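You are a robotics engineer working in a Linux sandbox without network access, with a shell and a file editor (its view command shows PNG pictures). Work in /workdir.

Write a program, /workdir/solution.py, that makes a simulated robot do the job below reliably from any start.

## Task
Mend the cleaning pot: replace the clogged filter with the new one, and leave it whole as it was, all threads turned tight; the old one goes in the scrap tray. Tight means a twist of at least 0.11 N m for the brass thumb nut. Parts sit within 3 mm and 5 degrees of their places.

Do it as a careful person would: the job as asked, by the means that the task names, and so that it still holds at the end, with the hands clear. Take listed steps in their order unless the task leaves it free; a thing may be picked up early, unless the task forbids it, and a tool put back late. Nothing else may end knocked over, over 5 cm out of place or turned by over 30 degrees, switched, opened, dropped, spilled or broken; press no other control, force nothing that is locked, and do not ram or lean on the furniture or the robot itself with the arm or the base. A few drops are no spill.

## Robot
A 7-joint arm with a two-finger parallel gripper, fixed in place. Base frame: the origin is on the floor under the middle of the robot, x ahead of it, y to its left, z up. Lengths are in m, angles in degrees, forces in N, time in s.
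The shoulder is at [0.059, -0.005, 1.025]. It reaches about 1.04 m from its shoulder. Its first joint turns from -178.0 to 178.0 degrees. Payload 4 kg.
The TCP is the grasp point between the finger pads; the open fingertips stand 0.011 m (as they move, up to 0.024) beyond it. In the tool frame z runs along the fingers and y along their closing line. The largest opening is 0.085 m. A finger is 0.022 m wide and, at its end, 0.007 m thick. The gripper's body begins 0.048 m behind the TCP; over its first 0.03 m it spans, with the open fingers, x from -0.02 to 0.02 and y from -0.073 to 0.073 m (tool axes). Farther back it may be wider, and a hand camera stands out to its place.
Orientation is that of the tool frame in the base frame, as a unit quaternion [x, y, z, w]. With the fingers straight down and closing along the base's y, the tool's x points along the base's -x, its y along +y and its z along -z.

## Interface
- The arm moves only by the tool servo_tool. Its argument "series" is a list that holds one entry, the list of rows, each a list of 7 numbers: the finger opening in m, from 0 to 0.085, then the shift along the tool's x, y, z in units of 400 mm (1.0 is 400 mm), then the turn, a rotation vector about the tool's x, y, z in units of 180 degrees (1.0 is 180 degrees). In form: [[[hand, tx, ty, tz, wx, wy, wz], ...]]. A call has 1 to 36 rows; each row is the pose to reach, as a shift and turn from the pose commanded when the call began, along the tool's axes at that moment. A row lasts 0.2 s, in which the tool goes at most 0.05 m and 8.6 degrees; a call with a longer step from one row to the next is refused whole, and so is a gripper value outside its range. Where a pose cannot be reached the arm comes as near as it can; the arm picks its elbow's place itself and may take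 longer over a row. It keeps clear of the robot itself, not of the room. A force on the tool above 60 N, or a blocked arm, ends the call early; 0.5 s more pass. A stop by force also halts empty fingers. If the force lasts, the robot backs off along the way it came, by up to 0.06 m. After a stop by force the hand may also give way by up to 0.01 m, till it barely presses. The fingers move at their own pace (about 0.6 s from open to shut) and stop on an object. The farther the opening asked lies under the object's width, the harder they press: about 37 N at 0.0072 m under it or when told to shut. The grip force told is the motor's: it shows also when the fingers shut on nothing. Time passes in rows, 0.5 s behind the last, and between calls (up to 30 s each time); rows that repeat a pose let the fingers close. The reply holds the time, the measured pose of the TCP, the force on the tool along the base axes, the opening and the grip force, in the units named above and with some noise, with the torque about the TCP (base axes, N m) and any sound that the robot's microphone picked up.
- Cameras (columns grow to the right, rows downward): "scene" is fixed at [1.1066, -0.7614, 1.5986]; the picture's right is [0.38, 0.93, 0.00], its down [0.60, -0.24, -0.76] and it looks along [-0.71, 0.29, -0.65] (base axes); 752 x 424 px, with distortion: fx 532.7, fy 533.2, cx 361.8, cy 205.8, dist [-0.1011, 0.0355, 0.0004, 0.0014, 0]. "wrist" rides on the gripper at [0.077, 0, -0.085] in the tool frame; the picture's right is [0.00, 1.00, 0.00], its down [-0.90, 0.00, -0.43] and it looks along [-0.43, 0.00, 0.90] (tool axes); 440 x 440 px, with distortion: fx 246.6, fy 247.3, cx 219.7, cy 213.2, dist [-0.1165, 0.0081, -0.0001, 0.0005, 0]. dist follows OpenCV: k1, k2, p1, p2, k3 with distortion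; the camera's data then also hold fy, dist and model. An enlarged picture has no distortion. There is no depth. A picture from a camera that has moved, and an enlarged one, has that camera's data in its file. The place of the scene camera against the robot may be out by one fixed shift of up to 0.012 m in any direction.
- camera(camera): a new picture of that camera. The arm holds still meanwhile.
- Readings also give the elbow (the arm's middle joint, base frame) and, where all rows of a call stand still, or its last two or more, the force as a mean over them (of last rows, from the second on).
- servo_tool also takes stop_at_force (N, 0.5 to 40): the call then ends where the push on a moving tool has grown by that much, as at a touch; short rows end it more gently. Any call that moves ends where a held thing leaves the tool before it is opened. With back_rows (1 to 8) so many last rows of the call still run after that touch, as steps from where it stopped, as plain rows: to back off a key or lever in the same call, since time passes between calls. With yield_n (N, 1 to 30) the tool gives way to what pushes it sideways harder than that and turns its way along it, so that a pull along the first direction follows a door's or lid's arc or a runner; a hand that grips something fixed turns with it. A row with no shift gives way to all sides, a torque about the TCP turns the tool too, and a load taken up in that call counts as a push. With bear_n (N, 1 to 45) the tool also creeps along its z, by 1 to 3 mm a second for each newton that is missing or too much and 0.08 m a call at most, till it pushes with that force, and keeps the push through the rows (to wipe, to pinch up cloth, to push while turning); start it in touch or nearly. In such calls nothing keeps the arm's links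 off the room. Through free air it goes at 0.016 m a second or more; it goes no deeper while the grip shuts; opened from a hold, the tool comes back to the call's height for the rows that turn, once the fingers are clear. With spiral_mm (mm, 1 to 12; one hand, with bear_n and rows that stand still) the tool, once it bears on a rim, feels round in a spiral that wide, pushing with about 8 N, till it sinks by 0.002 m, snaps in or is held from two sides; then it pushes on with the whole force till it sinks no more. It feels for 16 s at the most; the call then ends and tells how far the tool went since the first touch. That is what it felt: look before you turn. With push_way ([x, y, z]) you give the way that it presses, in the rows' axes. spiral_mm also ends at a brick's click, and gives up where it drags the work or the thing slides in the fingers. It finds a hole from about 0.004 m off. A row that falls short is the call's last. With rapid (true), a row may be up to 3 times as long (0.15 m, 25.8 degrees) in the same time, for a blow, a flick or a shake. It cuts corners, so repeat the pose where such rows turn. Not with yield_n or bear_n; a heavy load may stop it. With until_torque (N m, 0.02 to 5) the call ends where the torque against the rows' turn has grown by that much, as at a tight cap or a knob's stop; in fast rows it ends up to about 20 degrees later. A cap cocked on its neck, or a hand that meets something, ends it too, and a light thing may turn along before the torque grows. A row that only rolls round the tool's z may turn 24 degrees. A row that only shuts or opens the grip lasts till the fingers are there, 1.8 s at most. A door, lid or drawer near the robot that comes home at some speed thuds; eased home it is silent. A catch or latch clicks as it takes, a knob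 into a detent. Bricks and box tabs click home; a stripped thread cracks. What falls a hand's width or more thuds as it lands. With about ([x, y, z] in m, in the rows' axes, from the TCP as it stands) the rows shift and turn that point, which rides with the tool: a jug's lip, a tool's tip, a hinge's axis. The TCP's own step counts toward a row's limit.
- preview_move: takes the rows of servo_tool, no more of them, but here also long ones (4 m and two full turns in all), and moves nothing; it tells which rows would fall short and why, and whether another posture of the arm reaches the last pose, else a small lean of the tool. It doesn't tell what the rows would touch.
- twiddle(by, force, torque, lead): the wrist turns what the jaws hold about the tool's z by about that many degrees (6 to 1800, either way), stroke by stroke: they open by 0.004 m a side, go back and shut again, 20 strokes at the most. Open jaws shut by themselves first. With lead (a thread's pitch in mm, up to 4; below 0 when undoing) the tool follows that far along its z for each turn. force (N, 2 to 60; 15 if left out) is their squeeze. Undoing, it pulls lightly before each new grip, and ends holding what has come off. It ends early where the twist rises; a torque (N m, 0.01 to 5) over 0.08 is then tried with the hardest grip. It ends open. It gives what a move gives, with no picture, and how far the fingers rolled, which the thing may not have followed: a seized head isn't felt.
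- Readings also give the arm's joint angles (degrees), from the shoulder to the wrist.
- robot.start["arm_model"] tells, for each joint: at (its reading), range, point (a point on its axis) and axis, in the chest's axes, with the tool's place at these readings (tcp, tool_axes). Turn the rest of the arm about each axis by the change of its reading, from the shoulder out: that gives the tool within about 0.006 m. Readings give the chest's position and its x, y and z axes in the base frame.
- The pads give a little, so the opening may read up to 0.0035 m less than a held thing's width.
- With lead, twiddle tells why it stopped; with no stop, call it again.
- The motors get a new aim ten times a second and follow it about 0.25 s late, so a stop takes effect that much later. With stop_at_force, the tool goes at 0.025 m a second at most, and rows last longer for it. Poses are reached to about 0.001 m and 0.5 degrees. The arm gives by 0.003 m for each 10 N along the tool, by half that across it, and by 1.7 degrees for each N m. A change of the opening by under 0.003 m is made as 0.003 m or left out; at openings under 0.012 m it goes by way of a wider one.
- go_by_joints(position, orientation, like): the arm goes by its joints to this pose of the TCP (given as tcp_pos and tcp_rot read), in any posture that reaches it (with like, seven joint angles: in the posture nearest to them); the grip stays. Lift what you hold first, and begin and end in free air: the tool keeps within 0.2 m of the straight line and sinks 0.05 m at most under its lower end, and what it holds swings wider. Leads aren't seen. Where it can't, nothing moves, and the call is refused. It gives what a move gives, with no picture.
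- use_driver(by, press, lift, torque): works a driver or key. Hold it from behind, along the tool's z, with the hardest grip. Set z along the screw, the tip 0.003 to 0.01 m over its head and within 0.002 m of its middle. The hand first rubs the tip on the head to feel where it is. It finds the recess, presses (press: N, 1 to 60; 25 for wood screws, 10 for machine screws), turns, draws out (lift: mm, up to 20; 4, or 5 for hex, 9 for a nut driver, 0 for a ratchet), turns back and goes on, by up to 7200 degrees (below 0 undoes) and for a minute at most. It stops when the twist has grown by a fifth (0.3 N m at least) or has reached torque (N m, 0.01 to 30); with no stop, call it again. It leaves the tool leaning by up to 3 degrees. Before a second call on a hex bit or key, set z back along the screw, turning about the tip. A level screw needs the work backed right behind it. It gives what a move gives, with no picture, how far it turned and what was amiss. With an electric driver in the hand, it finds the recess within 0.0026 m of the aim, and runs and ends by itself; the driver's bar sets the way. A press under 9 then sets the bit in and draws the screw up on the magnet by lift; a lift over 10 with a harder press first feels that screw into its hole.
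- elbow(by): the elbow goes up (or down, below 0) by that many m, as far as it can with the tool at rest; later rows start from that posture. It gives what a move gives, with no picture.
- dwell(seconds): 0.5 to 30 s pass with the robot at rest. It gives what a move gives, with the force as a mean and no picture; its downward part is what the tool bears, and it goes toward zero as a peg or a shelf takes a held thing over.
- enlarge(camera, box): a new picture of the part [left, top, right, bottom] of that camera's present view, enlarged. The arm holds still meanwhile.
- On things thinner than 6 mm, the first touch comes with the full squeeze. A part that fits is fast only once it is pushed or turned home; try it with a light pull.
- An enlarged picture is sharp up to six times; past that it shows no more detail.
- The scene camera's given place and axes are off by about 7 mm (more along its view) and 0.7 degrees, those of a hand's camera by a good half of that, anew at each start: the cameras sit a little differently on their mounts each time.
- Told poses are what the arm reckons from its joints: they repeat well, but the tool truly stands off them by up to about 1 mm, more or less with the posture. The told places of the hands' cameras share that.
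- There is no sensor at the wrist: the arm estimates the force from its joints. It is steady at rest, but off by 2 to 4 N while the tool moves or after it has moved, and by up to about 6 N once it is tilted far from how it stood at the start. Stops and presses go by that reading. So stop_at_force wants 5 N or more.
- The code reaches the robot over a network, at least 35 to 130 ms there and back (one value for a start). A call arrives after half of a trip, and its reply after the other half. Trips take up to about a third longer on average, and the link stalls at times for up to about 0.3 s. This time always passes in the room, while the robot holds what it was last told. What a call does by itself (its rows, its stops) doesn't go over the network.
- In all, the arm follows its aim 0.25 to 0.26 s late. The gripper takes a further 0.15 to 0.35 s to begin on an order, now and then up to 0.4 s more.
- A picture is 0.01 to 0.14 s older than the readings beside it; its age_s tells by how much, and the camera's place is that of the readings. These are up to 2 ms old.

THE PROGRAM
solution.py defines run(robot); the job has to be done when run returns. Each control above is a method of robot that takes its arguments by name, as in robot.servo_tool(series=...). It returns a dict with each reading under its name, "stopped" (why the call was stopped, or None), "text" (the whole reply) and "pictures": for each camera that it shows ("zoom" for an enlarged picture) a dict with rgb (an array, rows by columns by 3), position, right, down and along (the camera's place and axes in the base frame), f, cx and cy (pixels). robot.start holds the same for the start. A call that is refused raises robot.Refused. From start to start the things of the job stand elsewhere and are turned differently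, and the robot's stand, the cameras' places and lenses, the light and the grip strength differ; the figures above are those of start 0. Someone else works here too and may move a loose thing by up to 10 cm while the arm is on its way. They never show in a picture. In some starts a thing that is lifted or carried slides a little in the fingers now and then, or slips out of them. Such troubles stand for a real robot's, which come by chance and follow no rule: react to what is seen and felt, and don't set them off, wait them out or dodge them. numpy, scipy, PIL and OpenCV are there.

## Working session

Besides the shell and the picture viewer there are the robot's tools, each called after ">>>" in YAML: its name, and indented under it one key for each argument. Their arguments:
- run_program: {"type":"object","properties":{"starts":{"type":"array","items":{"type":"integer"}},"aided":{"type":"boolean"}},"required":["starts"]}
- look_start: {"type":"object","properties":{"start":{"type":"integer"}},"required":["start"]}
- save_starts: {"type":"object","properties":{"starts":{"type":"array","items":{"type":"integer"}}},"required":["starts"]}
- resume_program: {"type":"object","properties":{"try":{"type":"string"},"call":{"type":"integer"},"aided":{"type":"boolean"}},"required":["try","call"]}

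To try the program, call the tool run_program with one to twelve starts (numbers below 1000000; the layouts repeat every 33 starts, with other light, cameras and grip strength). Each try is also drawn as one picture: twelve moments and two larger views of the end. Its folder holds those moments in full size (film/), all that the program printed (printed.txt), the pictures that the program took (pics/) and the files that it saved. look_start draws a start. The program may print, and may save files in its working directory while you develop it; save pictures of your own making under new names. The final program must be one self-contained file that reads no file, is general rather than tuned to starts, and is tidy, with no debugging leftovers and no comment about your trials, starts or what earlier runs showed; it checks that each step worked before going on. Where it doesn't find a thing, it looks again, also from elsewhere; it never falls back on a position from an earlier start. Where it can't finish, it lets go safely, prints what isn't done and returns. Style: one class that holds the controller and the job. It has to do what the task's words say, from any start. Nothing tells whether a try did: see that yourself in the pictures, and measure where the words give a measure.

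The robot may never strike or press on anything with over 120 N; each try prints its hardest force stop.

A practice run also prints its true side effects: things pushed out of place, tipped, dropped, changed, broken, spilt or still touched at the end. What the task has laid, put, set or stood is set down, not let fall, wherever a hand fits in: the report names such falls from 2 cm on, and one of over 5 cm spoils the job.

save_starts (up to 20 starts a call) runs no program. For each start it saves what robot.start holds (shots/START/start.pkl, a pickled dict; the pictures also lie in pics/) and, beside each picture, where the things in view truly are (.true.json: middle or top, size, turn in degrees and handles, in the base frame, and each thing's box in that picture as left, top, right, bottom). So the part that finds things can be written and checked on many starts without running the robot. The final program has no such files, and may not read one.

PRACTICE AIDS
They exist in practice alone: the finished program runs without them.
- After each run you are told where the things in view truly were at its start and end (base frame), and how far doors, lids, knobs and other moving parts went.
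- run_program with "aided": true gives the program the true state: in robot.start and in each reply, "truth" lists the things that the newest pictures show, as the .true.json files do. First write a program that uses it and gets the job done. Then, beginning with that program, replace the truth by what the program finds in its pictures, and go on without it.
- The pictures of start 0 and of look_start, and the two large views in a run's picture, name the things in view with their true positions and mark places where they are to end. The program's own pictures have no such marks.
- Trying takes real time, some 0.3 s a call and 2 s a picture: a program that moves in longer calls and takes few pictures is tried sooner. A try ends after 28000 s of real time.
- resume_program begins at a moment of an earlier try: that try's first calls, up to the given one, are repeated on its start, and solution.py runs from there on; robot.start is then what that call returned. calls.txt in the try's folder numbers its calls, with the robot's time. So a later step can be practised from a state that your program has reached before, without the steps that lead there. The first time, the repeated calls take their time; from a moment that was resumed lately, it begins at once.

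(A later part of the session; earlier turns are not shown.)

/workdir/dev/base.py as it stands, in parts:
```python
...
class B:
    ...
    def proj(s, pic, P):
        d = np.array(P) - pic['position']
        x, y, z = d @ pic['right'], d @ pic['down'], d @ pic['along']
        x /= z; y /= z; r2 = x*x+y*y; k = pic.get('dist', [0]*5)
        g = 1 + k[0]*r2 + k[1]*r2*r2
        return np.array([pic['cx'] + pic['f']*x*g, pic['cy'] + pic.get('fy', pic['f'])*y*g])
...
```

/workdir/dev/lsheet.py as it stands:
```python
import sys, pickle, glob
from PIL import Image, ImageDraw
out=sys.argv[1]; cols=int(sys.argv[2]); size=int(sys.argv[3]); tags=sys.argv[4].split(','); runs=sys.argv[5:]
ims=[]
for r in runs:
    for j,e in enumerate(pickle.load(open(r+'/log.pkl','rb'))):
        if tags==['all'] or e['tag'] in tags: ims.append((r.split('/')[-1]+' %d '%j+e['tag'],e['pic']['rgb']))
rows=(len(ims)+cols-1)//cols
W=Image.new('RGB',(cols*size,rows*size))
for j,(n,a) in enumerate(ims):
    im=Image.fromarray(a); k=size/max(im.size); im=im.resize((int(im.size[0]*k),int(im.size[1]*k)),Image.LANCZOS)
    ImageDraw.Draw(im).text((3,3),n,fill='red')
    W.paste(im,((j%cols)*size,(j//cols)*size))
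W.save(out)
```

>>> run_program:
  starts: [1,14,21,9]
  aided: true

```text
start 1: the program ran to its end; ended at 636 s after 168 calls; force stops 0; side effects: none; picture: runs/012_start1/film.png
truly, at the start (base frame, m): cleaning pot middle [0.29, -0.44, 0.803], turned -173.0 degrees; new filter middle [0.401, -0.489, 0.753], turned -83.0 degrees; blue filter guard middle [0.287, -0.44, 0.843], turned -173.0 degrees; brass thumb nut middle [0.287, -0.44, 0.866], turned -173.0 degrees; clogged filter middle [0.287, -0.44, 0.841], turned -173.0 degrees; scrap tray top [0.121, -0.494, 0.744], turned -178.0 degrees
truly, at the end (base frame, m): cleaning pot middle [0.283, -0.438, 0.803], turned -32.0 degrees; new filter middle [0.286, -0.44, 0.841], turned -24.0 degrees; blue filter guard middle [0.286, -0.44, 0.843], turned -35.0 degrees; brass thumb nut middle [0.286, -0.439, 0.866], turned -177.0 degrees; clogged filter middle [0.121, -0.492, 0.757], turned -120.0 degrees; scrap tray top [0.121, -0.494, 0.744], turned -178.0 degrees; scrap tray middle [0.121, -0.494, 0.749], turned -178.0 degrees

start 14: the program ran to its end; ended at 298 s after 154 calls; force stops 0; side effects: none; picture: runs/012_start14/film.png
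truly, at the start (base frame, m): cleaning pot middle [0.299, -0.556, 0.803], turned -175.0 degrees; new filter middle [0.417, -0.568, 0.753], turned -59.0 degrees; blue filter guard middle [0.295, -0.556, 0.843], turned -175.0 degrees; brass thumb nut middle [0.295, -0.556, 0.866], turned -175.0 degrees; clogged filter middle [0.295, -0.556, 0.841], turned -175.0 degrees; scrap tray top [0.146, -0.551, 0.744], turned -149.0 degrees
truly, at the end (base frame, m): cleaning pot middle [0.298, -0.556, 0.803], turned -175.0 degrees; new filter middle [0.295, -0.556, 0.841], turned 3.0 degrees; blue filter guard middle [0.295, -0.556, 0.843], turned -161.0 degrees; brass thumb nut middle [0.309, -0.441, 0.748], turned 108.0 degrees; clogged filter middle [0.146, -0.552, 0.757], turned 99.0 degrees; scrap tray top [0.146, -0.551, 0.744], turned -149.0 degrees; scrap tray middle [0.146, -0.551, 0.749], turned -149.0 degrees

start 21: the program crashed; ended at 0 s after 0 calls; force stops 0; side effects: none; picture: runs/012_start21/film.png
truly, at the start (base frame, m): cleaning pot middle [0.355, -0.514, 0.803], turned 175.0 degrees; new filter middle [0.533, -0.596, 0.753], turned -84.0 degrees; blue filter guard middle [0.352, -0.513, 0.843], turned 175.0 degrees; brass thumb nut middle [0.352, -0.513, 0.866], turned 175.0 degrees; scrap tray top [0.217, -0.568, 0.744], turned -179.0 degrees; scrap tray middle [0.217, -0.568, 0.749], turned -179.0 degrees
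truly, at the end (base frame, m): cleaning pot middle [0.355, -0.514, 0.803], turned 175.0 degrees; new filter middle [0.533, -0.596, 0.753], turned -84.0 degrees; blue filter guard middle [0.352, -0.513, 0.843], turned 175.0 degrees; brass thumb nut middle [0.352, -0.513, 0.866], turned 175.0 degrees; scrap tray top [0.217, -0.568, 0.744], turned -179.0 degrees; scrap tray middle [0.217, -0.568, 0.749], turned -179.0 degrees
Traceback (most recent call last):
  File "solution.py", line 99, in run
    try: job(robot)
         ~~~^^^^^^^
  File "solution.py", line 104, in job
    ax = np.array(T['brass thumb nut']['centre'][:2]); fil = np.array(T['new filter']['centre'][:2]); tray = np.array(T['scrap tray']['top'][:2])
                                                                                                                      ~~~~~~~~~~~~~~~^^^^^^^
KeyError: 'top'

start 9: the program crashed; ended at 0 s after 0 calls; force stops 0; side effects: none; picture: runs/012_start9/film.png
truly, at the start (base frame, m): cleaning pot middle [0.329, -0.62, 0.803], turned 120.0 degrees; new filter middle [0.454, -0.554, 0.753], turned -98.0 degrees; blue filter guard middle [0.327, -0.617, 0.843], turned 120.0 degrees; brass thumb nut middle [0.327, -0.617, 0.866], turned 120.0 degrees; clogged filter middle [0.327, -0.617, 0.841], turned 120.0 degrees; scrap tray top [0.162, -0.504, 0.744], turned 162.0 degrees; scrap tray middle [0.162, -0.504, 0.749], turned 162.0 degrees
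truly, at the end (base frame, m): cleaning pot middle [0.329, -0.62, 0.803], turned 120.0 degrees; new filter middle [0.454, -0.554, 0.753], turned -98.0 degrees; blue filter guard middle [0.327, -0.617, 0.843], turned 120.0 degrees; brass thumb nut middle [0.327, -0.617, 0.866], turned 120.0 degrees; clogged filter middle [0.327, -0.617, 0.841], turned 120.0 degrees; scrap tray top [0.162, -0.504, 0.744], turned 162.0 degrees; scrap tray middle [0.162, -0.504, 0.749], turned 162.0 degrees
Traceback (most recent call last):
  File "solution.py", line 99, in run
    try: job(robot)
         ~~~^^^^^^^
  File "solution.py", line 104, in job
    ax = np.array(T['brass thumb nut']['centre'][:2]); fil = np.array(T['new filter']['centre'][:2]); tray = np.array(T['scrap tray']['top'][:2])
                                                                                                                      ~~~~~~~~~~~~~~~^^^^^^^
KeyError: 'top'
```

```bash
cd /workdir/runs; cut -c1-230 012_start1/log.txt | sed 's/the force on the tool changed.*//'
```

```text
== start t 4.6 p [0.2871, -0.4402, 0.8849] yaw -32.6 lean [-0.25 -0.05] F [0.8, 1.2, -0.3] T [-0.13, -0.08, 0.05] o 0.0452 0.0 q4,7 91.0 -135.2 
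== gr t 6.2 p [0.2872, -0.4401, 0.885] yaw -32.6 lean [-0.28 -0.16] F [0.81, 1.42, -0.21] T [-0.17, -0.1, 0.02] o 0.0258 42.8 q4,7 91.1 -135.2 
== un t 11.1 p [0.2861, -0.4401, 0.8852] yaw 267.4 lean [-0.32  0.01] F [1.6, 3.1, -1.7] T [-0.12, 0.19, -0.05] o 0.0255 42.7 q4,7 88.7 108.0 
== back t 17.8 p [0.2869, -0.4398, 0.8855] yaw -32.5 lean [0.17 0.19] F [1.8, -0.7, -1.1] T [0.14, 0.3, -0.2] o 0.0357 0.0 q4,7 92.0 -103.9 
== gr t 18.9 p [0.2868, -0.4401, 0.8856] yaw -32.5 lean [0.03 0.11] F [1.78, -0.94, -0.77] T [0.09, 0.34, -0.19] o 0.0255 42.9 q4,7 92.0 -103.9 
== un t 23.4 p [0.2861, -0.4413, 0.8857] yaw 267.2 lean [-0.08  0.08] F [-0.3, 2.1, -2.4] T [-0.21, 0.04, -0.11] o 0.0255 43.0 q4,7 88.6 104.7 
== back t 33.6 p [0.2866, -0.4398, 0.8861] yaw -32.6 lean [ 0.44 -0.13] F [2.3, -1.6, -0.4] T [0.25, 0.31, -0.06] o 0.0357 0.0 q4,7 92.5 -104.6 
== gr t 34.8 p [0.2861, -0.4405, 0.8862] yaw -32.6 lean [ 0.41 -0.24] F [1.83, -2.65, -0.31] T [0.17, 0.34, 0.03] o 0.0255 43.3 q4,7 92.5 -104.6 
== un t 39.5 p [0.2869, -0.44, 0.8864] yaw 267.2 lean [ 0.16 -0.17] F [0.4, 2.7, -1.4] T [-0.35, 0.01, -0.17] o 0.0255 42.9 q4,7 89.1 106.8 
== back t 46.1 p [0.2869, -0.4402, 0.8868] yaw -32.4 lean [-0.19  0.17] F [2.0, 0.2, -0.7] T [-0.01, 0.24, -0.08] o 0.0357 0.0 q4,7 91.7 -107.8 
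== gr t 47.3 p [0.2869, -0.4402, 0.8869] yaw -32.4 lean [-0.19  0.17] F [1.82, 0.19, -0.66] T [-0.02, 0.19, -0.1] o 0.0255 43.0 q4,7 91.7 -107.8 
== un t 51.9 p [0.2864, -0.4393, 0.8873] yaw 268.1 lean [-0.08  0.24] F [3.3, 3.7, -2.4] T [-0.15, 0.32, -0.19] o 0.0255 43.1 q4,7 88.5 104.5 
== back t 59.5 p [0.2871, -0.4403, 0.8877] yaw -32.8 lean [-0.22  0.06] F [2.4, 1.5, -1.6] T [-0.05, 0.32, 0.04] o 0.0357 0.1 q4,7 91.7 -104.9 
== gr t 60.6 p [0.2875, -0.4398, 0.8878] yaw -32.6 lean [0.21 0.3 ] F [2.72, 2.48, -1.57] T [-0.04, 0.26, -0.06] o 0.0255 42.9 q4,7 91.6 -104.7 
== un t 65.1 p [0.2875, -0.442, 0.8883] yaw 267.4 lean [ 0.48 -0.17] F [2.2, -0.8, -4.5] T [-0.14, 0.09, -0.16] o 0.0255 42.9 q4,7 88.7 104.7 
== back t 70.8 p [0.2871, -0.4399, 0.8895] yaw -32.9 lean [ 0.08 -0.14] F [1.2, 1.0, -1.4] T [-0.03, 0.17, -0.05] o 0.0367 0.0 q4,7 91.9 -107.7 
      cleaning pot [0.292, -0.441, 0.803] -159.0 0
      new filter [0.401, -0.489, 0.753] -83.0 0
      blue filter guard [0.289, -0.442, 0.843] -159.0 0
      brass thumb nut [0.289, -0.442, 0.87] -106.0 0
      clogged filter [0.289, -0.442, 0.841] -159.0 0
== tw t 147.1 p [0.2882, -0.442, 0.8907] yaw 164.1 lean [-0.47 -0.05] F [1.92, -0.24, -1.47] T [0.04, 0.17, 0.01] o 0.0388 0.1 q4,7 89.7 53.5 fingers rolled: -738.0 | strokes: 7
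== tw t 229.0 p [0.287, -0.4424, 0.8919] yaw 89.1 lean [-0.49 -0.32] F [-0.49, 2.94, -2.06] T [-0.36, -0.1, -0.01] o 0.0388 0.1 q4,7 89.9 -19.9 fingers rolled: -285.0 | strokes: 9
== tw t 297.8 p [0.2862, -0.4429, 0.8937] yaw 318.1 lean [ 0.2  -0.44] F [-1.4, 1.29, -1.46] T [-0.06, -0.19, -0.16] o 0.0388 0.0 q4,7 88.6 175.3 fingers rolled: -771.0 | strokes: 6
== held t 299.1 p [0.2862, -0.4429, 0.8938] yaw 317.9 lean [ 0.2  -0.44] F [-1.37, 1.28, -1.3] T [-0.04, -0.2, -0.19] o 0.0255 43.4 q4,7 88.6 175.3 
== lift t 300.5 p [0.286, -0.4437, 0.9242] yaw 318.1 lean [-0.15 -0.07] F [1.9, 1.0, -4.1] T [-0.07, 0.21, -0.11] o 0.0255 42.7 q4,7 85.3 175.3 
      cleaning pot [0.282, -0.438, 0.803] -34.0 0
      new filter [0.401, -0.489, 0.753] -83.0 0
      blue filter guard [0.285, -0.44, 0.843] -35.0 0
      brass thumb nut [0.285, -0.443, 0.902] -30.0 0
      clogged filter [0.285, -0.439, 0.841] -33.0 0
== nut touch t 310.5 p [0.2992, -0.594, 0.77] yaw 111.8 lean [-0.22  0.29] F [1.2, 1.2, 1.5] T [-0.14, 0.19, -0.17] o 0.0255 42.9 q4,7 58.3 0.4 stopped in row 7: 
      brass thumb nut [0.3, -0.595, 0.748] 124.0 0
== guard t 325.1 p [0.2869, -0.4397, 0.8608] yaw 187.1 lean [-0.01  0.11] F [1.83, 0.05, -1.37] T [0.14, 0.26, -0.12] o 0.0357 42.2 q4,7 91.6 59.6 
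== guard up t 326.9 p [0.2878, -0.4401, 0.9158] yaw 187.1 lean [0. 0.] F [1.3, 0.7, -0.8] T [-0.04, 0.15, -0.28] o 0.0357 42.7 q4,7 87.4 61.0 
      cleaning pot [0.282, -0.438, 0.803] -34.0 0
      new filter [0.401, -0.489, 0.753] -83.0 0
      blue filter guard [0.286, -0.441, 0.898] -37.0 1
      brass thumb nut [0.3, -0.595, 0.748] 124.0 0
      clogged filter [0.285, -0.44, 0.841] -33.0 0
== guard touch t 332.8 p [0.4417, -0.4103, 0.7731] yaw 133.0 lean [0.03 0.36] F [0.5, -0.4, 0.1] T [0.23, 0.15, -0.02] o 0.0357 42.4 q4,7 80.6 -2.0 stopped in row 9: 
      blue filter guard [0.44, -0.408, 0.755] -91.0 0
== old t 343.9 p [0.287, -0.4396, 0.86] yaw 187.1 lean [ 0.02 -0.34] F [0.46, 2.14, 0.05] T [-0.01, 0.1, -0.1] o 0.0252 42.7 q4,7 92.2 59.5 
== old up t 345.7 p [0.2871, -0.4401, 0.9158] yaw 187.0 lean [-0.1  -0.24] F [-1.5, 1.6, -2.4] T [-0.16, -0.27, -0.12] o 0.0252 42.8 q4,7 87.6 61.0 
      cleaning pot [0.282, -0.438, 0.803] -34.0 0
      new filter [0.401, -0.489, 0.753] -83.0 0
      blue filter guard [0.44, -0.408, 0.755] -91.0 0
      brass thumb nut [0.3, -0.595, 0.748] 124.0 0
      clogged filter [0.285, -0.441, 0.897] -30.0 0
== filter touch t 352.2 p [0.1213, -0.4941, 0.776] yaw 97.1 lean [-0.15 -0.17] F [0.7, 0.4, 0.5] T [0.05, 0.03, -0.29] o 0.0252 42.8 q4,7 95.6 5.5 stopped in row 8: 
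      new filter [0.401, -0.489, 0.753] -83.0 0
      clogged filter [0.121, -0.492, 0.757] -120.0 0
      new filter [0.401, -0.489, 0.753] -83.0 0
      clogged filter [0.121, -0.492, 0.757] -120.0 0
== new t 368.5 p [0.4013, -0.489, 0.7723] yaw 125.0 lean [ 0.1  -0.05] F [1.3, 0.94, -1.18] T [-0.02, -0.02, -0.25] o 0.0258 42.3 q4,7 71.9 0.4 
      new filter [0.286, -0.441, 0.898] -22.0 0
      clogged filter [0.121, -0.492, 0.757] -120.0 0
== filter above t 375.8 p [0.2871, -0.4397, 0.902] yaw 187.2 lean [0.33 0.25] F [1.7, -0.3, -0.4] T [0.16, 0.11, -0.07] o 0.0258 42.5 q4,7 88.6 62.2 
== filter down t 377.3 p [0.2868, -0.4397, 0.8989] yaw 187.2 lean [0.33 0.25] F [2.5, -0.2, 0.0] T [0.17, 0.29, -0.05] o 0.0258 42.8 q4,7 88.9 62.1 stopped in row 5: 
      cleaning pot [0.282, -0.438, 0.803] -34.0 0
      new filter [0.286, -0.44, 0.88] -22.0 0
      clogged filter [0.121, -0.492, 0.757] -120.0 0
== spiral t 383.9 p [0.2847, -0.4391, 0.8596] yaw 187.2 lean [ 0.7  -0.19] F [2.09, 0.16, 3.59] T [0.03, 0.21, -0.11] o 0.0255 42.9 q4,7 92.7 61.5 the tool went since the first touch: [-0.0021, 0.0007, -0.039] | stopped in row 5: 
      cleaning pot [0.282, -0.438, 0.803] -34.0 0
      new filter [0.285, -0.439, 0.841] -25.0 0
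      clogged filter [0.121, -0.492, 0.757] -120.0 0
      cleaning pot [0.282, -0.438, 0.803] -34.0 0
      new filter [0.285, -0.44, 0.841] -25.0 0
      clogged filter [0.121, -0.492, 0.757] -120.0 0
== take t 398.2 p [0.4422, -0.4092, 0.773] yaw 133.0 lean [0.41 0.07] F [2.02, 0.42, -0.55] T [0.09, 0.28, -0.09] o 0.0354 43.2 q4,7 81.3 -1.1 
      blue filter guard [0.285, -0.44, 0.872] -38.0 1
== guard above t 408.4 p [0.2875, -0.44, 0.8755] yaw 186.8 lean [-0.23 -0.01] F [-0.1, 0.4, -2.1] T [0.11, -0.09, -0.18] o 0.0354 42.3 q4,7 90.6 61.7 
== guard down t 410.8 p [0.286, -0.4401, 0.8623] yaw 187.3 lean [-0.23 -0.01] F [0.3, 0.5, 0.8] T [-0.02, -0.01, -0.12] o 0.0354 43.1 q4,7 91.6 62.0 stopped in row 9: 
      cleaning pot [0.282, -0.438, 0.803] -34.0 0
      blue filter guard [0.284, -0.44, 0.845] -37.0 1
      cleaning pot [0.282, -0.438, 0.803] -34.0 0
      blue filter guard [0.285, -0.44, 0.843] -38.0 0
== take t 422.9 p [0.2999, -0.5933, 0.767] yaw 112.2 lean [-0.25  0.03] F [0.55, 1.05, -0.44] T [-0.15, 0.09, -0.07] o 0.0255 42.6 q4,7 59.0 3.5 
      brass thumb nut [0.289, -0.44, 0.892] -160.0 1
== nut above t 433.4 p [0.2871, -0.4403, 0.8964] yaw 186.7 lean [ 0.24 -0.22] F [0.5, 0.5, -0.9] T [0.03, -0.02, -0.08] o 0.0255 42.6 q4,7 89.4 62.7 
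== nut down t 434.9 p [0.2868, -0.4397, 0.8938] yaw 187.1 lean [ 0.24 -0.1 ] F [1.9, 0.5, 0.7] T [0.13, 0.23, -0.08] o 0.0255 42.4 q4,7 89.7 63.1 stopped in row 5: 
      cleaning pot [0.282, -0.438, 0.803] -34.0 0
      brass thumb nut [0.289, -0.44, 0.875] -160.0 1
== spiral t 452.1 p [0.284, -0.4363, 0.8915] yaw 186.8 lean [-0.05 -1.15] F [1.49, 0.61, 8.18] T [-0.06, 0.01, -0.11] o 0.0255 42.6 q4,7 91.7 62.4 the tool went since the first touch: [-0.0029, 0.0034, -0.0022]
      cleaning pot [0.282, -0.437, 0.805] -32.0 2
      brass thumb nut [0.286, -0.437, 0.873] -159.0 1
== tw t 502.2 p [0.285, -0.4394, 0.8902] yaw 6.8 lean [ 0.14 -0.45] F [2.5, -0.3, -0.75] T [0.13, 0.29, -0.16] o 0.0388 0.0 q4,7 92.0 -85.2 fingers rolled: 720.0 | strokes: 5
      cleaning pot [0.283, -0.438, 0.803] -31.0 0
      brass thumb nut [0.286, -0.44, 0.87] -158.0 0
== tw t 563.7 p [0.2854, -0.4394, 0.889] yaw 6.3 lean [ 0.02 -0.34] F [0.08, -2.18, -1.09] T [0.4, 0.02, -0.23] o 0.0388 0.0 q4,7 91.9 -85.5 fingers rolled: 720.0 | strokes: 6
      cleaning pot [0.283, -0.438, 0.803] -31.0 0
      brass thumb nut [0.286, -0.44, 0.868] -159.0 0
== tw t 623.2 p [0.2855, -0.439, 0.8879] yaw 6.2 lean [-0.06 -1.04] F [0.26, -0.38, -2.11] T [0.11, -0.04, -0.09] o 0.0388 0.1 q4,7 92.8 -85.5 fingers rolled: 720.0 | strokes: 6
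      cleaning pot [0.283, -0.438, 0.803] -31.0 0
      brass thumb nut [0.286, -0.44, 0.866] -159.0 0
== tw t 635.2 p [0.2853, -0.4389, 0.8878] yaw -11.1 lean [ 0.24 -1.06] F [1.89, 1.15, -2.48] T [-0.08, 0.2, -0.07] o 0.0388 0.0 q4,7 93.0 -100.0 fingers rolled: 11.0 | strokes: 2 | stopped: the twist at the wrist rose to the torqu
      cleaning pot [0.283, -0.438, 0.803] -32.0 0
      brass thumb nut [0.286, -0.439, 0.866] -177.0 0
      cleaning pot [0.283, -0.438, 0.803] -32.0 0
      new filter [0.286, -0.44, 0.841] -24.0 0
      blue filter guard [0.286, -0.44, 0.843] -35.0 0
      brass thumb nut [0.286, -0.439, 0.866] -177.0 0
      clogged filter [0.121, -0.492, 0.757] -120.0 0
```

```bash
cd /workdir/runs; cut -c1-250 012_start14/log.txt | sed 's/the force on the tool changed.*//' | grep -v -e '== back' -e '== gr ' | sed -n '1,18p;/== take/,$p' | grep -v 'filter \['; grep 'rose' 012_start1/log.txt; cd ..; python3 dev/lsheet.py pics/t.png 6 290 all runs/012_start14
```

```text
== start t 5.0 p [0.295, -0.5558, 0.8846] yaw -37.4 lean [-0.18  0.18] F [0.4, -0.3, 0.0] T [-0.06, 0.0, 0.0] o 0.0452 0.1 q4,7 64.5 -133.1 
== un t 12.2 p [0.295, -0.5557, 0.8862] yaw 263.1 lean [ 0.08 -0.09] F [0.0, 1.3, 2.7] T [0.38, -0.1, 0.0] o 0.0256 36.6 q4,7 62.4 121.2 
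== un t 26.1 p [0.2949, -0.5561, 0.8877] yaw 263.2 lean [0.01 0.16] F [1.6, 3.3, 3.5] T [0.03, 0.13, 0.09] o 0.0256 37.1 q4,7 61.9 121.7 
== un t 39.6 p [0.2949, -0.556, 0.8878] yaw 262.9 lean [ 0.08 -0.09] F [1.3, 1.1, 3.4] T [0.26, 0.03, 0.01] o 0.0256 36.9 q4,7 62.2 121.9 
== un t 56.3 p [0.2951, -0.5561, 0.889] yaw 263.7 lean [-0.01 -0.16] F [3.3, 0.2, 3.8] T [-0.08, 0.38, -0.02] o 0.0256 36.2 q4,7 62.1 121.4 
== un t 70.0 p [0.2948, -0.5563, 0.8897] yaw 263.3 lean [ 0.08 -0.09] F [-0.8, -1.5, 3.3] T [-0.15, -0.1, -0.1] o 0.0256 36.5 q4,7 62.0 122.5 
      cleaning pot [0.299, -0.556, 0.803] -175.0 0
      blue filter guard [0.295, -0.557, 0.843] -175.0 0
      brass thumb nut [0.295, -0.556, 0.87] -112.0 0
== tw t 125.8 p [0.2956, -0.555, 0.8965] yaw 272.4 lean [-0.08  0.08] F [-0.3, -1.3, -1.4] T [0.11, 0.0, -0.21] o 0.0256 36.5 q4,7 62.5 153.9 fingers rolled: -670.0 | strokes: 4 | stopped: it has come off its thread and is still held
== held t 126.8 p [0.2956, -0.5549, 0.8964] yaw 272.4 lean [-0.08  0.08] F [-0.02, -1.26, -1.44] T [0.11, 0.04, -0.21] o 0.0256 36.6 q4,7 62.5 153.9 
== lift t 128.2 p [0.2961, -0.5553, 0.9264] yaw 272.4 lean [-0.08  0.08] F [1.2, -0.1, 0.0] T [0.01, 0.22, -0.05] o 0.0256 36.2 q4,7 59.4 154.2 
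      cleaning pot [0.298, -0.556, 0.803] -175.0 0
      blue filter guard [0.295, -0.556, 0.843] -175.0 0
      brass thumb nut [0.296, -0.556, 0.907] -162.0 0
== take t 233.7 p [0.3853, -0.4314, 0.7727] yaw 127.2 lean [-0.1   0.31] F [0.8, -0.97, 2.39] T [0.11, 0.12, -0.02] o 0.0364 36.6 q4,7 85.9 13.0 
      blue filter guard [0.294, -0.556, 0.872] -175.0 0
== guard above t 242.9 p [0.2948, -0.5561, 0.8743] yaw 185.0 lean [-0.01  0.23] F [1.1, 0.4, 2.0] T [-0.12, 0.18, 0.09] o 0.0364 36.8 q4,7 64.3 74.6 
== guard down t 245.8 p [0.2955, -0.5558, 0.861] yaw 185.0 lean [-0.01  0.23] F [0.8, 0.5, 2.4] T [-0.09, -0.04, 0.22] o 0.0364 37.2 q4,7 65.4 74.6 stopped in row 10: 
      cleaning pot [0.298, -0.556, 0.803] -175.0 0
      blue filter guard [0.295, -0.556, 0.843] -175.0 0
      cleaning pot [0.298, -0.556, 0.803] -175.0 0
      blue filter guard [0.295, -0.556, 0.843] -175.0 0
== take t 262.4 p [0.2763, -0.4056, 0.7662] yaw 118.2 lean [-0.12 -0.2 ] F [0.24, -0.74, 0.47] T [0.04, -0.17, 0.0] o 0.0256 36.9 q4,7 104.1 15.9 
      brass thumb nut [0.293, -0.557, 0.893] 110.0 1
== nut above t 271.5 p [0.2952, -0.5561, 0.8967] yaw 185.3 lean [-0.11 -0.12] F [0.7, -0.9, 0.6] T [-0.03, 0.17, -0.05] o 0.0256 37.1 q4,7 62.8 74.4 
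== nut down t 273.2 p [0.2949, -0.5569, 0.8931] yaw 185.2 lean [0.34 0.13] F [0.8, 0.2, 1.6] T [0.03, 0.06, 0.08] o 0.0256 36.9 q4,7 63.0 74.7 stopped in row 5: 
      cleaning pot [0.298, -0.556, 0.803] -175.0 0
      brass thumb nut [0.294, -0.557, 0.875] 110.0 1
== tw t 297.2 p [0.2961, -0.5567, 0.8901] yaw 104.8 lean [0.37 0.29] F [0.75, 1.24, 1.21] T [-0.3, -0.03, 0.02] o 0.0 29.6 q4,7 63.3 1.5 fingers rolled: 260.0 | strokes: 2 | stopped: the grip shut on nothing
      cleaning pot [0.298, -0.556, 0.803] -175.0 0
      brass thumb nut [0.309, -0.441, 0.748] 108.0 180
      cleaning pot [0.298, -0.556, 0.803] -175.0 0
      blue filter guard [0.295, -0.556, 0.843] -161.0 0
      brass thumb nut [0.309, -0.441, 0.748] 108.0 180
== tw t 635.2 p [0.2853, -0.4389, 0.8878] yaw -11.1 lean [ 0.24 -1.06] F [1.89, 1.15, -2.48] T [-0.08, 0.2, -0.07] o 0.0388 0.0 q4,7 93.0 -100.0 fingers rolled: 11.0 | strokes: 2 | stopped: the twist at the wrist rose to the torque asked for
```

View /workdir/pics/t.png

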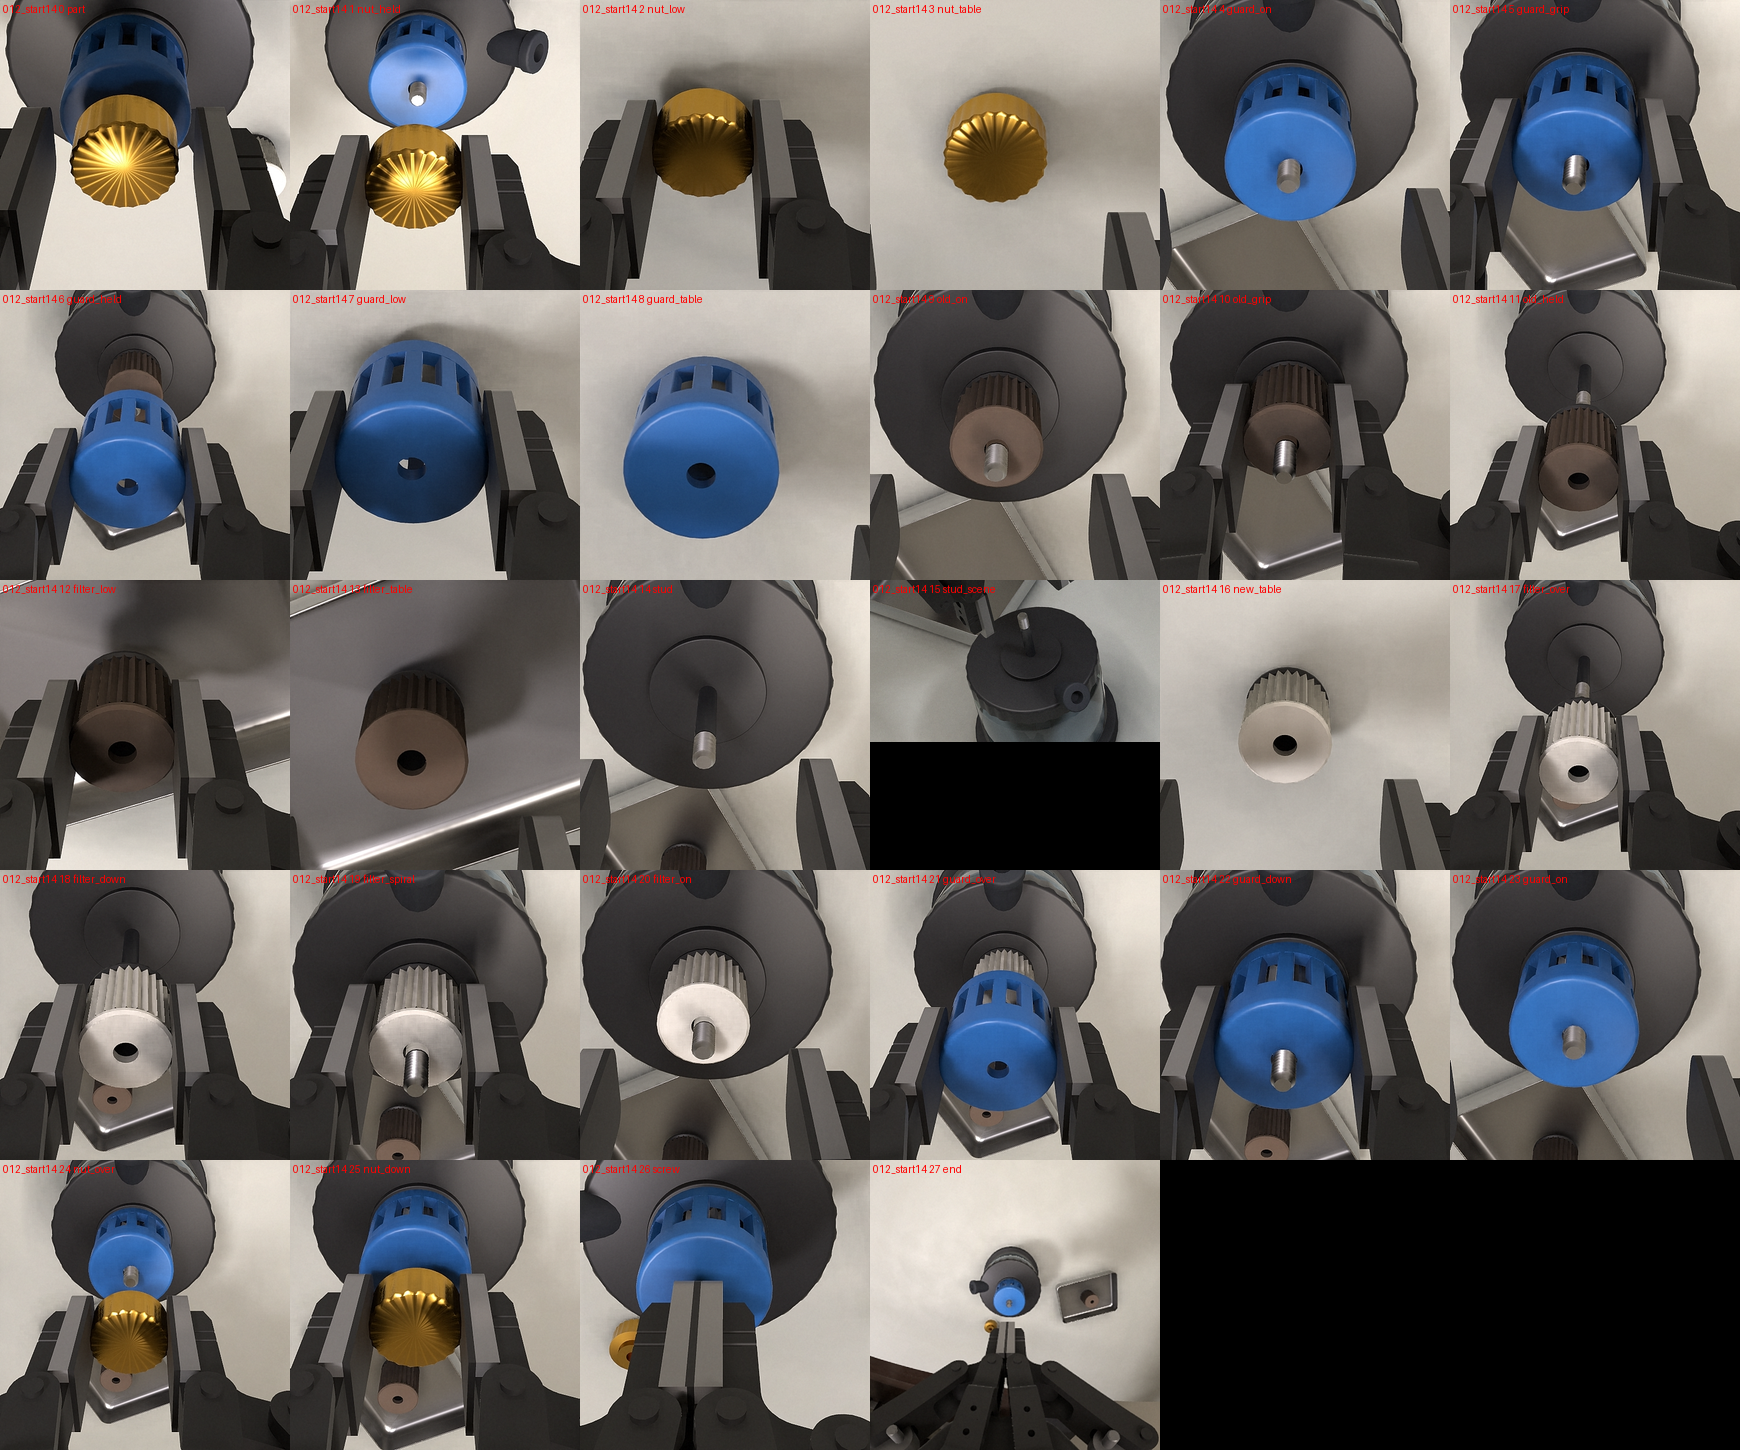

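```bash
cd /workdir; cat > dev/v0.py <<'E'
import numpy as np, cv2, pickle
from scipy.spatial.transform import Rotation as Rot
from scipy.optimize import least_squares
def campose(pic, cal):
    R = np.column_stack([pic['right'], pic['down'], pic['along']])
    return pic['position'] + R @ cal[:3], R @ Rot.from_rotvec(cal[3:]).as_matrix()
def project(pic, cal, P):
    C, R = campose(pic, cal)
    d = (np.atleast_2d(P) - C) @ R
    x = d[:, :2] / d[:, 2:]
    return x * pic['f'] + [pic['cx'], pic['cy']]
def chan(rgb, kind):
    a = cv2.GaussianBlur(rgb.astype(np.float32), (0, 0), 1.0); r, g, b = a[..., 0], a[..., 1], a[..., 2]
    if kind == 'brass': return np.clip((r - b) / (r + b + 20), 0, 0.6)
    if kind == 'blue': return np.clip((b - r) / (r + b + 20), 0, 0.5)
    if kind == 'dark': return -a.mean(2) / 200
def edges(img, uv, n, L):
    t = np.arange(-L, L + 0.01, 0.5)
    q = (uv[:, None] + n[:, None] * t[None, :, None]).astype(np.float32)
    v = cv2.remap(img, q[..., 0], q[..., 1], cv2.INTER_LINEAR, borderValue=np.nan)
    g = np.nan_to_num(v[:, :-4] - v[:, 4:]); t = t[2:-2]
    k = np.clip(g.argmax(1), 1, len(t) - 2); i = np.arange(len(k))
    a, b, c = g[i, k - 1], g[i, k], g[i, k + 1]
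    return t[k] + 0.25 * np.clip((a - c) / np.minimum(a - 2 * b + c, -1e-9), -2, 2), b
E
cat > dev/geo.py <<'E'
from v0 import *
runs = ['011_start%d' % i for i in (1, 2, 9, 21, 28, 14)]
A = np.radians(np.arange(0, 360, 2.0))
names = ['nut_r', 'nut_low_r', 'nut_low_z', 'lid_r', 'lid_z', 'g_r', 'g_z', 'g_lowz']
g = np.array([0.0128, 0.0128, 0.858, 0.040, 0.825, 0.018, 0.857, 0.828])
data = []
for r in runs:
    L = pickle.load(open(f'/workdir/runs/{r}/log.pkl', 'rb'))
    t = [t for t in L[0]['truth'] if 'guard' in t['name']][0]
    data.append(dict(pics=[e['pic'] for e in L if e['tag'] in ('c0', 'c1', 'c2', 'touch')], x=np.r_[t['centre'][:2], np.zeros(6)], t=t['centre'][:2]))
def curves(g, ax, pic):
    d = pic['position'][:2] - ax; a0 = np.arctan2(d[1], d[0]); out = []
    for kind, r, z, lo, hi in [('brass', g[0], 0.874, 105, 255), ('brass', g[1], g[2], -70, 70), ('dark', g[3], g[4], 80, 150), ('dark', g[3], g[4], 210, 280), ('blue', g[5], g[6], 100, 130), ('blue', g[5], g[6], 230, 260), ('blue', g[5], g[7], -60, 60)]:
        a = a0 + np.radians(np.arange(lo, hi, 1.5))
        out.append((kind, np.c_[ax[0] + r * np.cos(a), ax[1] + r * np.sin(a), z + 0 * a], np.c_[np.cos(a), np.sin(a), 0 * a]))
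    return out
for d in data:
    p = d['pics'][0]; m = chan(p['rgb'], 'brass') > 0.4; ys, xs = np.nonzero(m)
    uv = project(p, np.zeros(6), [*d['x'][:2], 0.866])[0]
    d['x'][2:4] = -(np.array([(xs.min()+xs.max())/2, (ys.min()+ys.max())/2]) - uv) / p['f'] * 0.16
for L in (30, 20, 12, 8, 5, 5):
    obs = []
    for d in data:
        o = []
        for j, p in enumerate(d['pics']):
            for ci, (kind, P, N) in enumerate(curves(g, d['x'][:2], p)):
                uv = project(p, d['x'][2:], P); T = project(p, d['x'][2:], P + 1e-4 * np.cross([0, 0, 1], N)) - uv
                n = np.c_[T[:, 1], -T[:, 0]]; n /= np.linalg.norm(n, axis=1)[:, None]
                n *= np.sign(np.sum(n * (project(p, d['x'][2:], P + 1e-4 * N) - uv), 1))[:, None]
                t, s = edges(chan(p['rgb'], kind), uv, n, L)
                w = (s > 0.06) * 1.0
                if j == 3 and ci in (0, 4, 5): w *= 0
                o.append((j, ci, uv + n * t[:, None], n, w))
        obs.append(o)
    def res(v, split=False):
        g = v[:8]; out = []; per = [[] for _ in range(7)]
        for k, (d, o) in enumerate(zip(data, obs)):
            x = v[8 + 8 * k:16 + 8 * k]; cs = [curves(g, x[:2], p) for p in d['pics']]
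            for j, ci, q, n, w in o:
                e = np.sum((project(d['pics'][j], x[2:], cs[j][ci][1]) - q) * n, 1) * w
                out.append(e); per[ci] += list(e[w > 0])
            out.append(np.repeat(x[2:] / np.r_[[0.003] * 3, [0.005] * 3], 3))
        return per if split else np.concatenate(out)
    v = least_squares(res, np.r_[g, np.concatenate([d['x'] for d in data])], loss='soft_l1' if L > 10 else 'cauchy', f_scale=1.5, x_scale=1e-3, max_nfev=8).x
    g = v[:8]
    for k, d in enumerate(data): d['x'] = v[8 + 8 * k:16 + 8 * k]
print(dict(zip(names, (g * 1000).round(2))))
print([(len(e), round(float(np.median(np.abs(e))), 2)) for e in res(v, True)])
for d in data: print((d['x'][:2] - d['t']).round(5) * 1000, (d['x'][2:5] * 1000).round(2), np.degrees(d['x'][5:]).round(2))
E
cd dev; time python3 geo.py
```

```text
{'nut_r': np.float64(12.94), 'nut_low_r': np.float64(12.85), 'nut_low_z': np.float64(863.27), 'lid_r': np.float64(40.99), 'lid_z': np.float64(824.23), 'g_r': np.float64(17.97), 'g_z': np.float64(858.4), 'g_lowz': np.float64(829.25)}
[(1787, 0.7), (2256, 0.42), (1084, 0.59), (1096, 0.53), (312, 0.57), (277, 0.52), (1920, 0.38)]
[ 0.42 -0.22] [15.56  2.03 -1.22] [-0.16 -3.08  7.8 ]
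[0.2 0. ] [-0.9  -3.96 -0.76] [-0.06 -0.74  0.22]
[0.34 0.53] [ -5.28  -2.3  -10.84] [ 0.14 -0.43  0.38]
[-0.35  0.17] [-1.41  1.84 -1.41] [-0.38 -0.15 -0.22]
[-0.52  0.83] [-22.63   3.02  -4.16] [ -0.21   7.48 -16.72]
[ 0.09 -0.01] [ 5.41 -1.21 -4.41] [ 0.08  0.06 -0.21]
real	0m17.318s
user	0m21.968s
sys	0m0.268s
```

```bash
cd /workdir/dev; python3 - <<'E'
s=open('geo.py').read()
s=s.replace("out.append(e); per[ci]","out.append(np.sign(e) * c * np.sqrt(np.log1p((e / c) ** 2) + 1e-12) * 0.15); per[ci]")
s=s.replace("np.repeat(x[2:] / np.r_[[0.003] * 3, [0.005] * 3], 3)","x[2:] / np.r_[[0.003] * 3, [0.005] * 3]")
s=s.replace("loss='soft_l1' if L > 10 else 'cauchy', f_scale=1.5, ","")
s=s.replace("    obs = []\n","    obs = []; c = L / 5\n")
s=s.replace("0.0128, 0.858, 0.040, 0.825","0.0128, 0.863, 0.041, 0.824")
s+='''
from PIL import Image
ims=[]
for k in (0,2,4):
    d=data[k]
    for p in d['pics'][1:4:2]:
        im=p['rgb'].copy()
        for kind,P,N in curves(g,d['x'][:2],p):
            for u in project(p,d['x'][2:],P)[::3]: cv2.circle(im,tuple(np.round(u).astype(int).tolist()),1,(255,0,0),-1)
        ims.append(cv2.resize(im,(440,440)))
Image.fromarray(np.vstack([np.hstack(ims[0::2]),np.hstack(ims[1::2])])).save('/workdir/pics/s.png')
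'''
open('geo.py','w').write(s)
E
time python3 geo.py
```

```text
{'nut_r': np.float64(12.7), 'nut_low_r': np.float64(12.61), 'nut_low_z': np.float64(863.34), 'lid_r': np.float64(40.33), 'lid_z': np.float64(824.6), 'g_r': np.float64(17.69), 'g_z': np.float64(858.53), 'g_lowz': np.float64(829.8)}
[(1786, 0.77), (2256, 0.49), (1070, 0.64), (1103, 0.57), (313, 0.7), (299, 0.53), (1920, 0.39)]
[ 0.39 -0.33] [4.67 1.21 0.22] [-0.    0.41  0.14]
[0.22 0.  ] [-1.96 -3.11  1.87] [ 0.14 -0.4  -0.15]
[0.36 0.51] [-5.88 -1.7  -7.81] [ 0.25 -0.22 -0.01]
[-0.33  0.18] [-1.33  2.67  1.24] [-0.14 -0.17 -0.07]
[-0.3  1.1] [ 1.58  0.54 -3.38] [-0.07 -0.19 -0.13]
[ 0.09 -0.03] [ 5.36 -0.6  -1.68] [ 0.22  0.06 -0.06]
real	0m24.791s
user	0m30.684s
sys	0m0.228s
```

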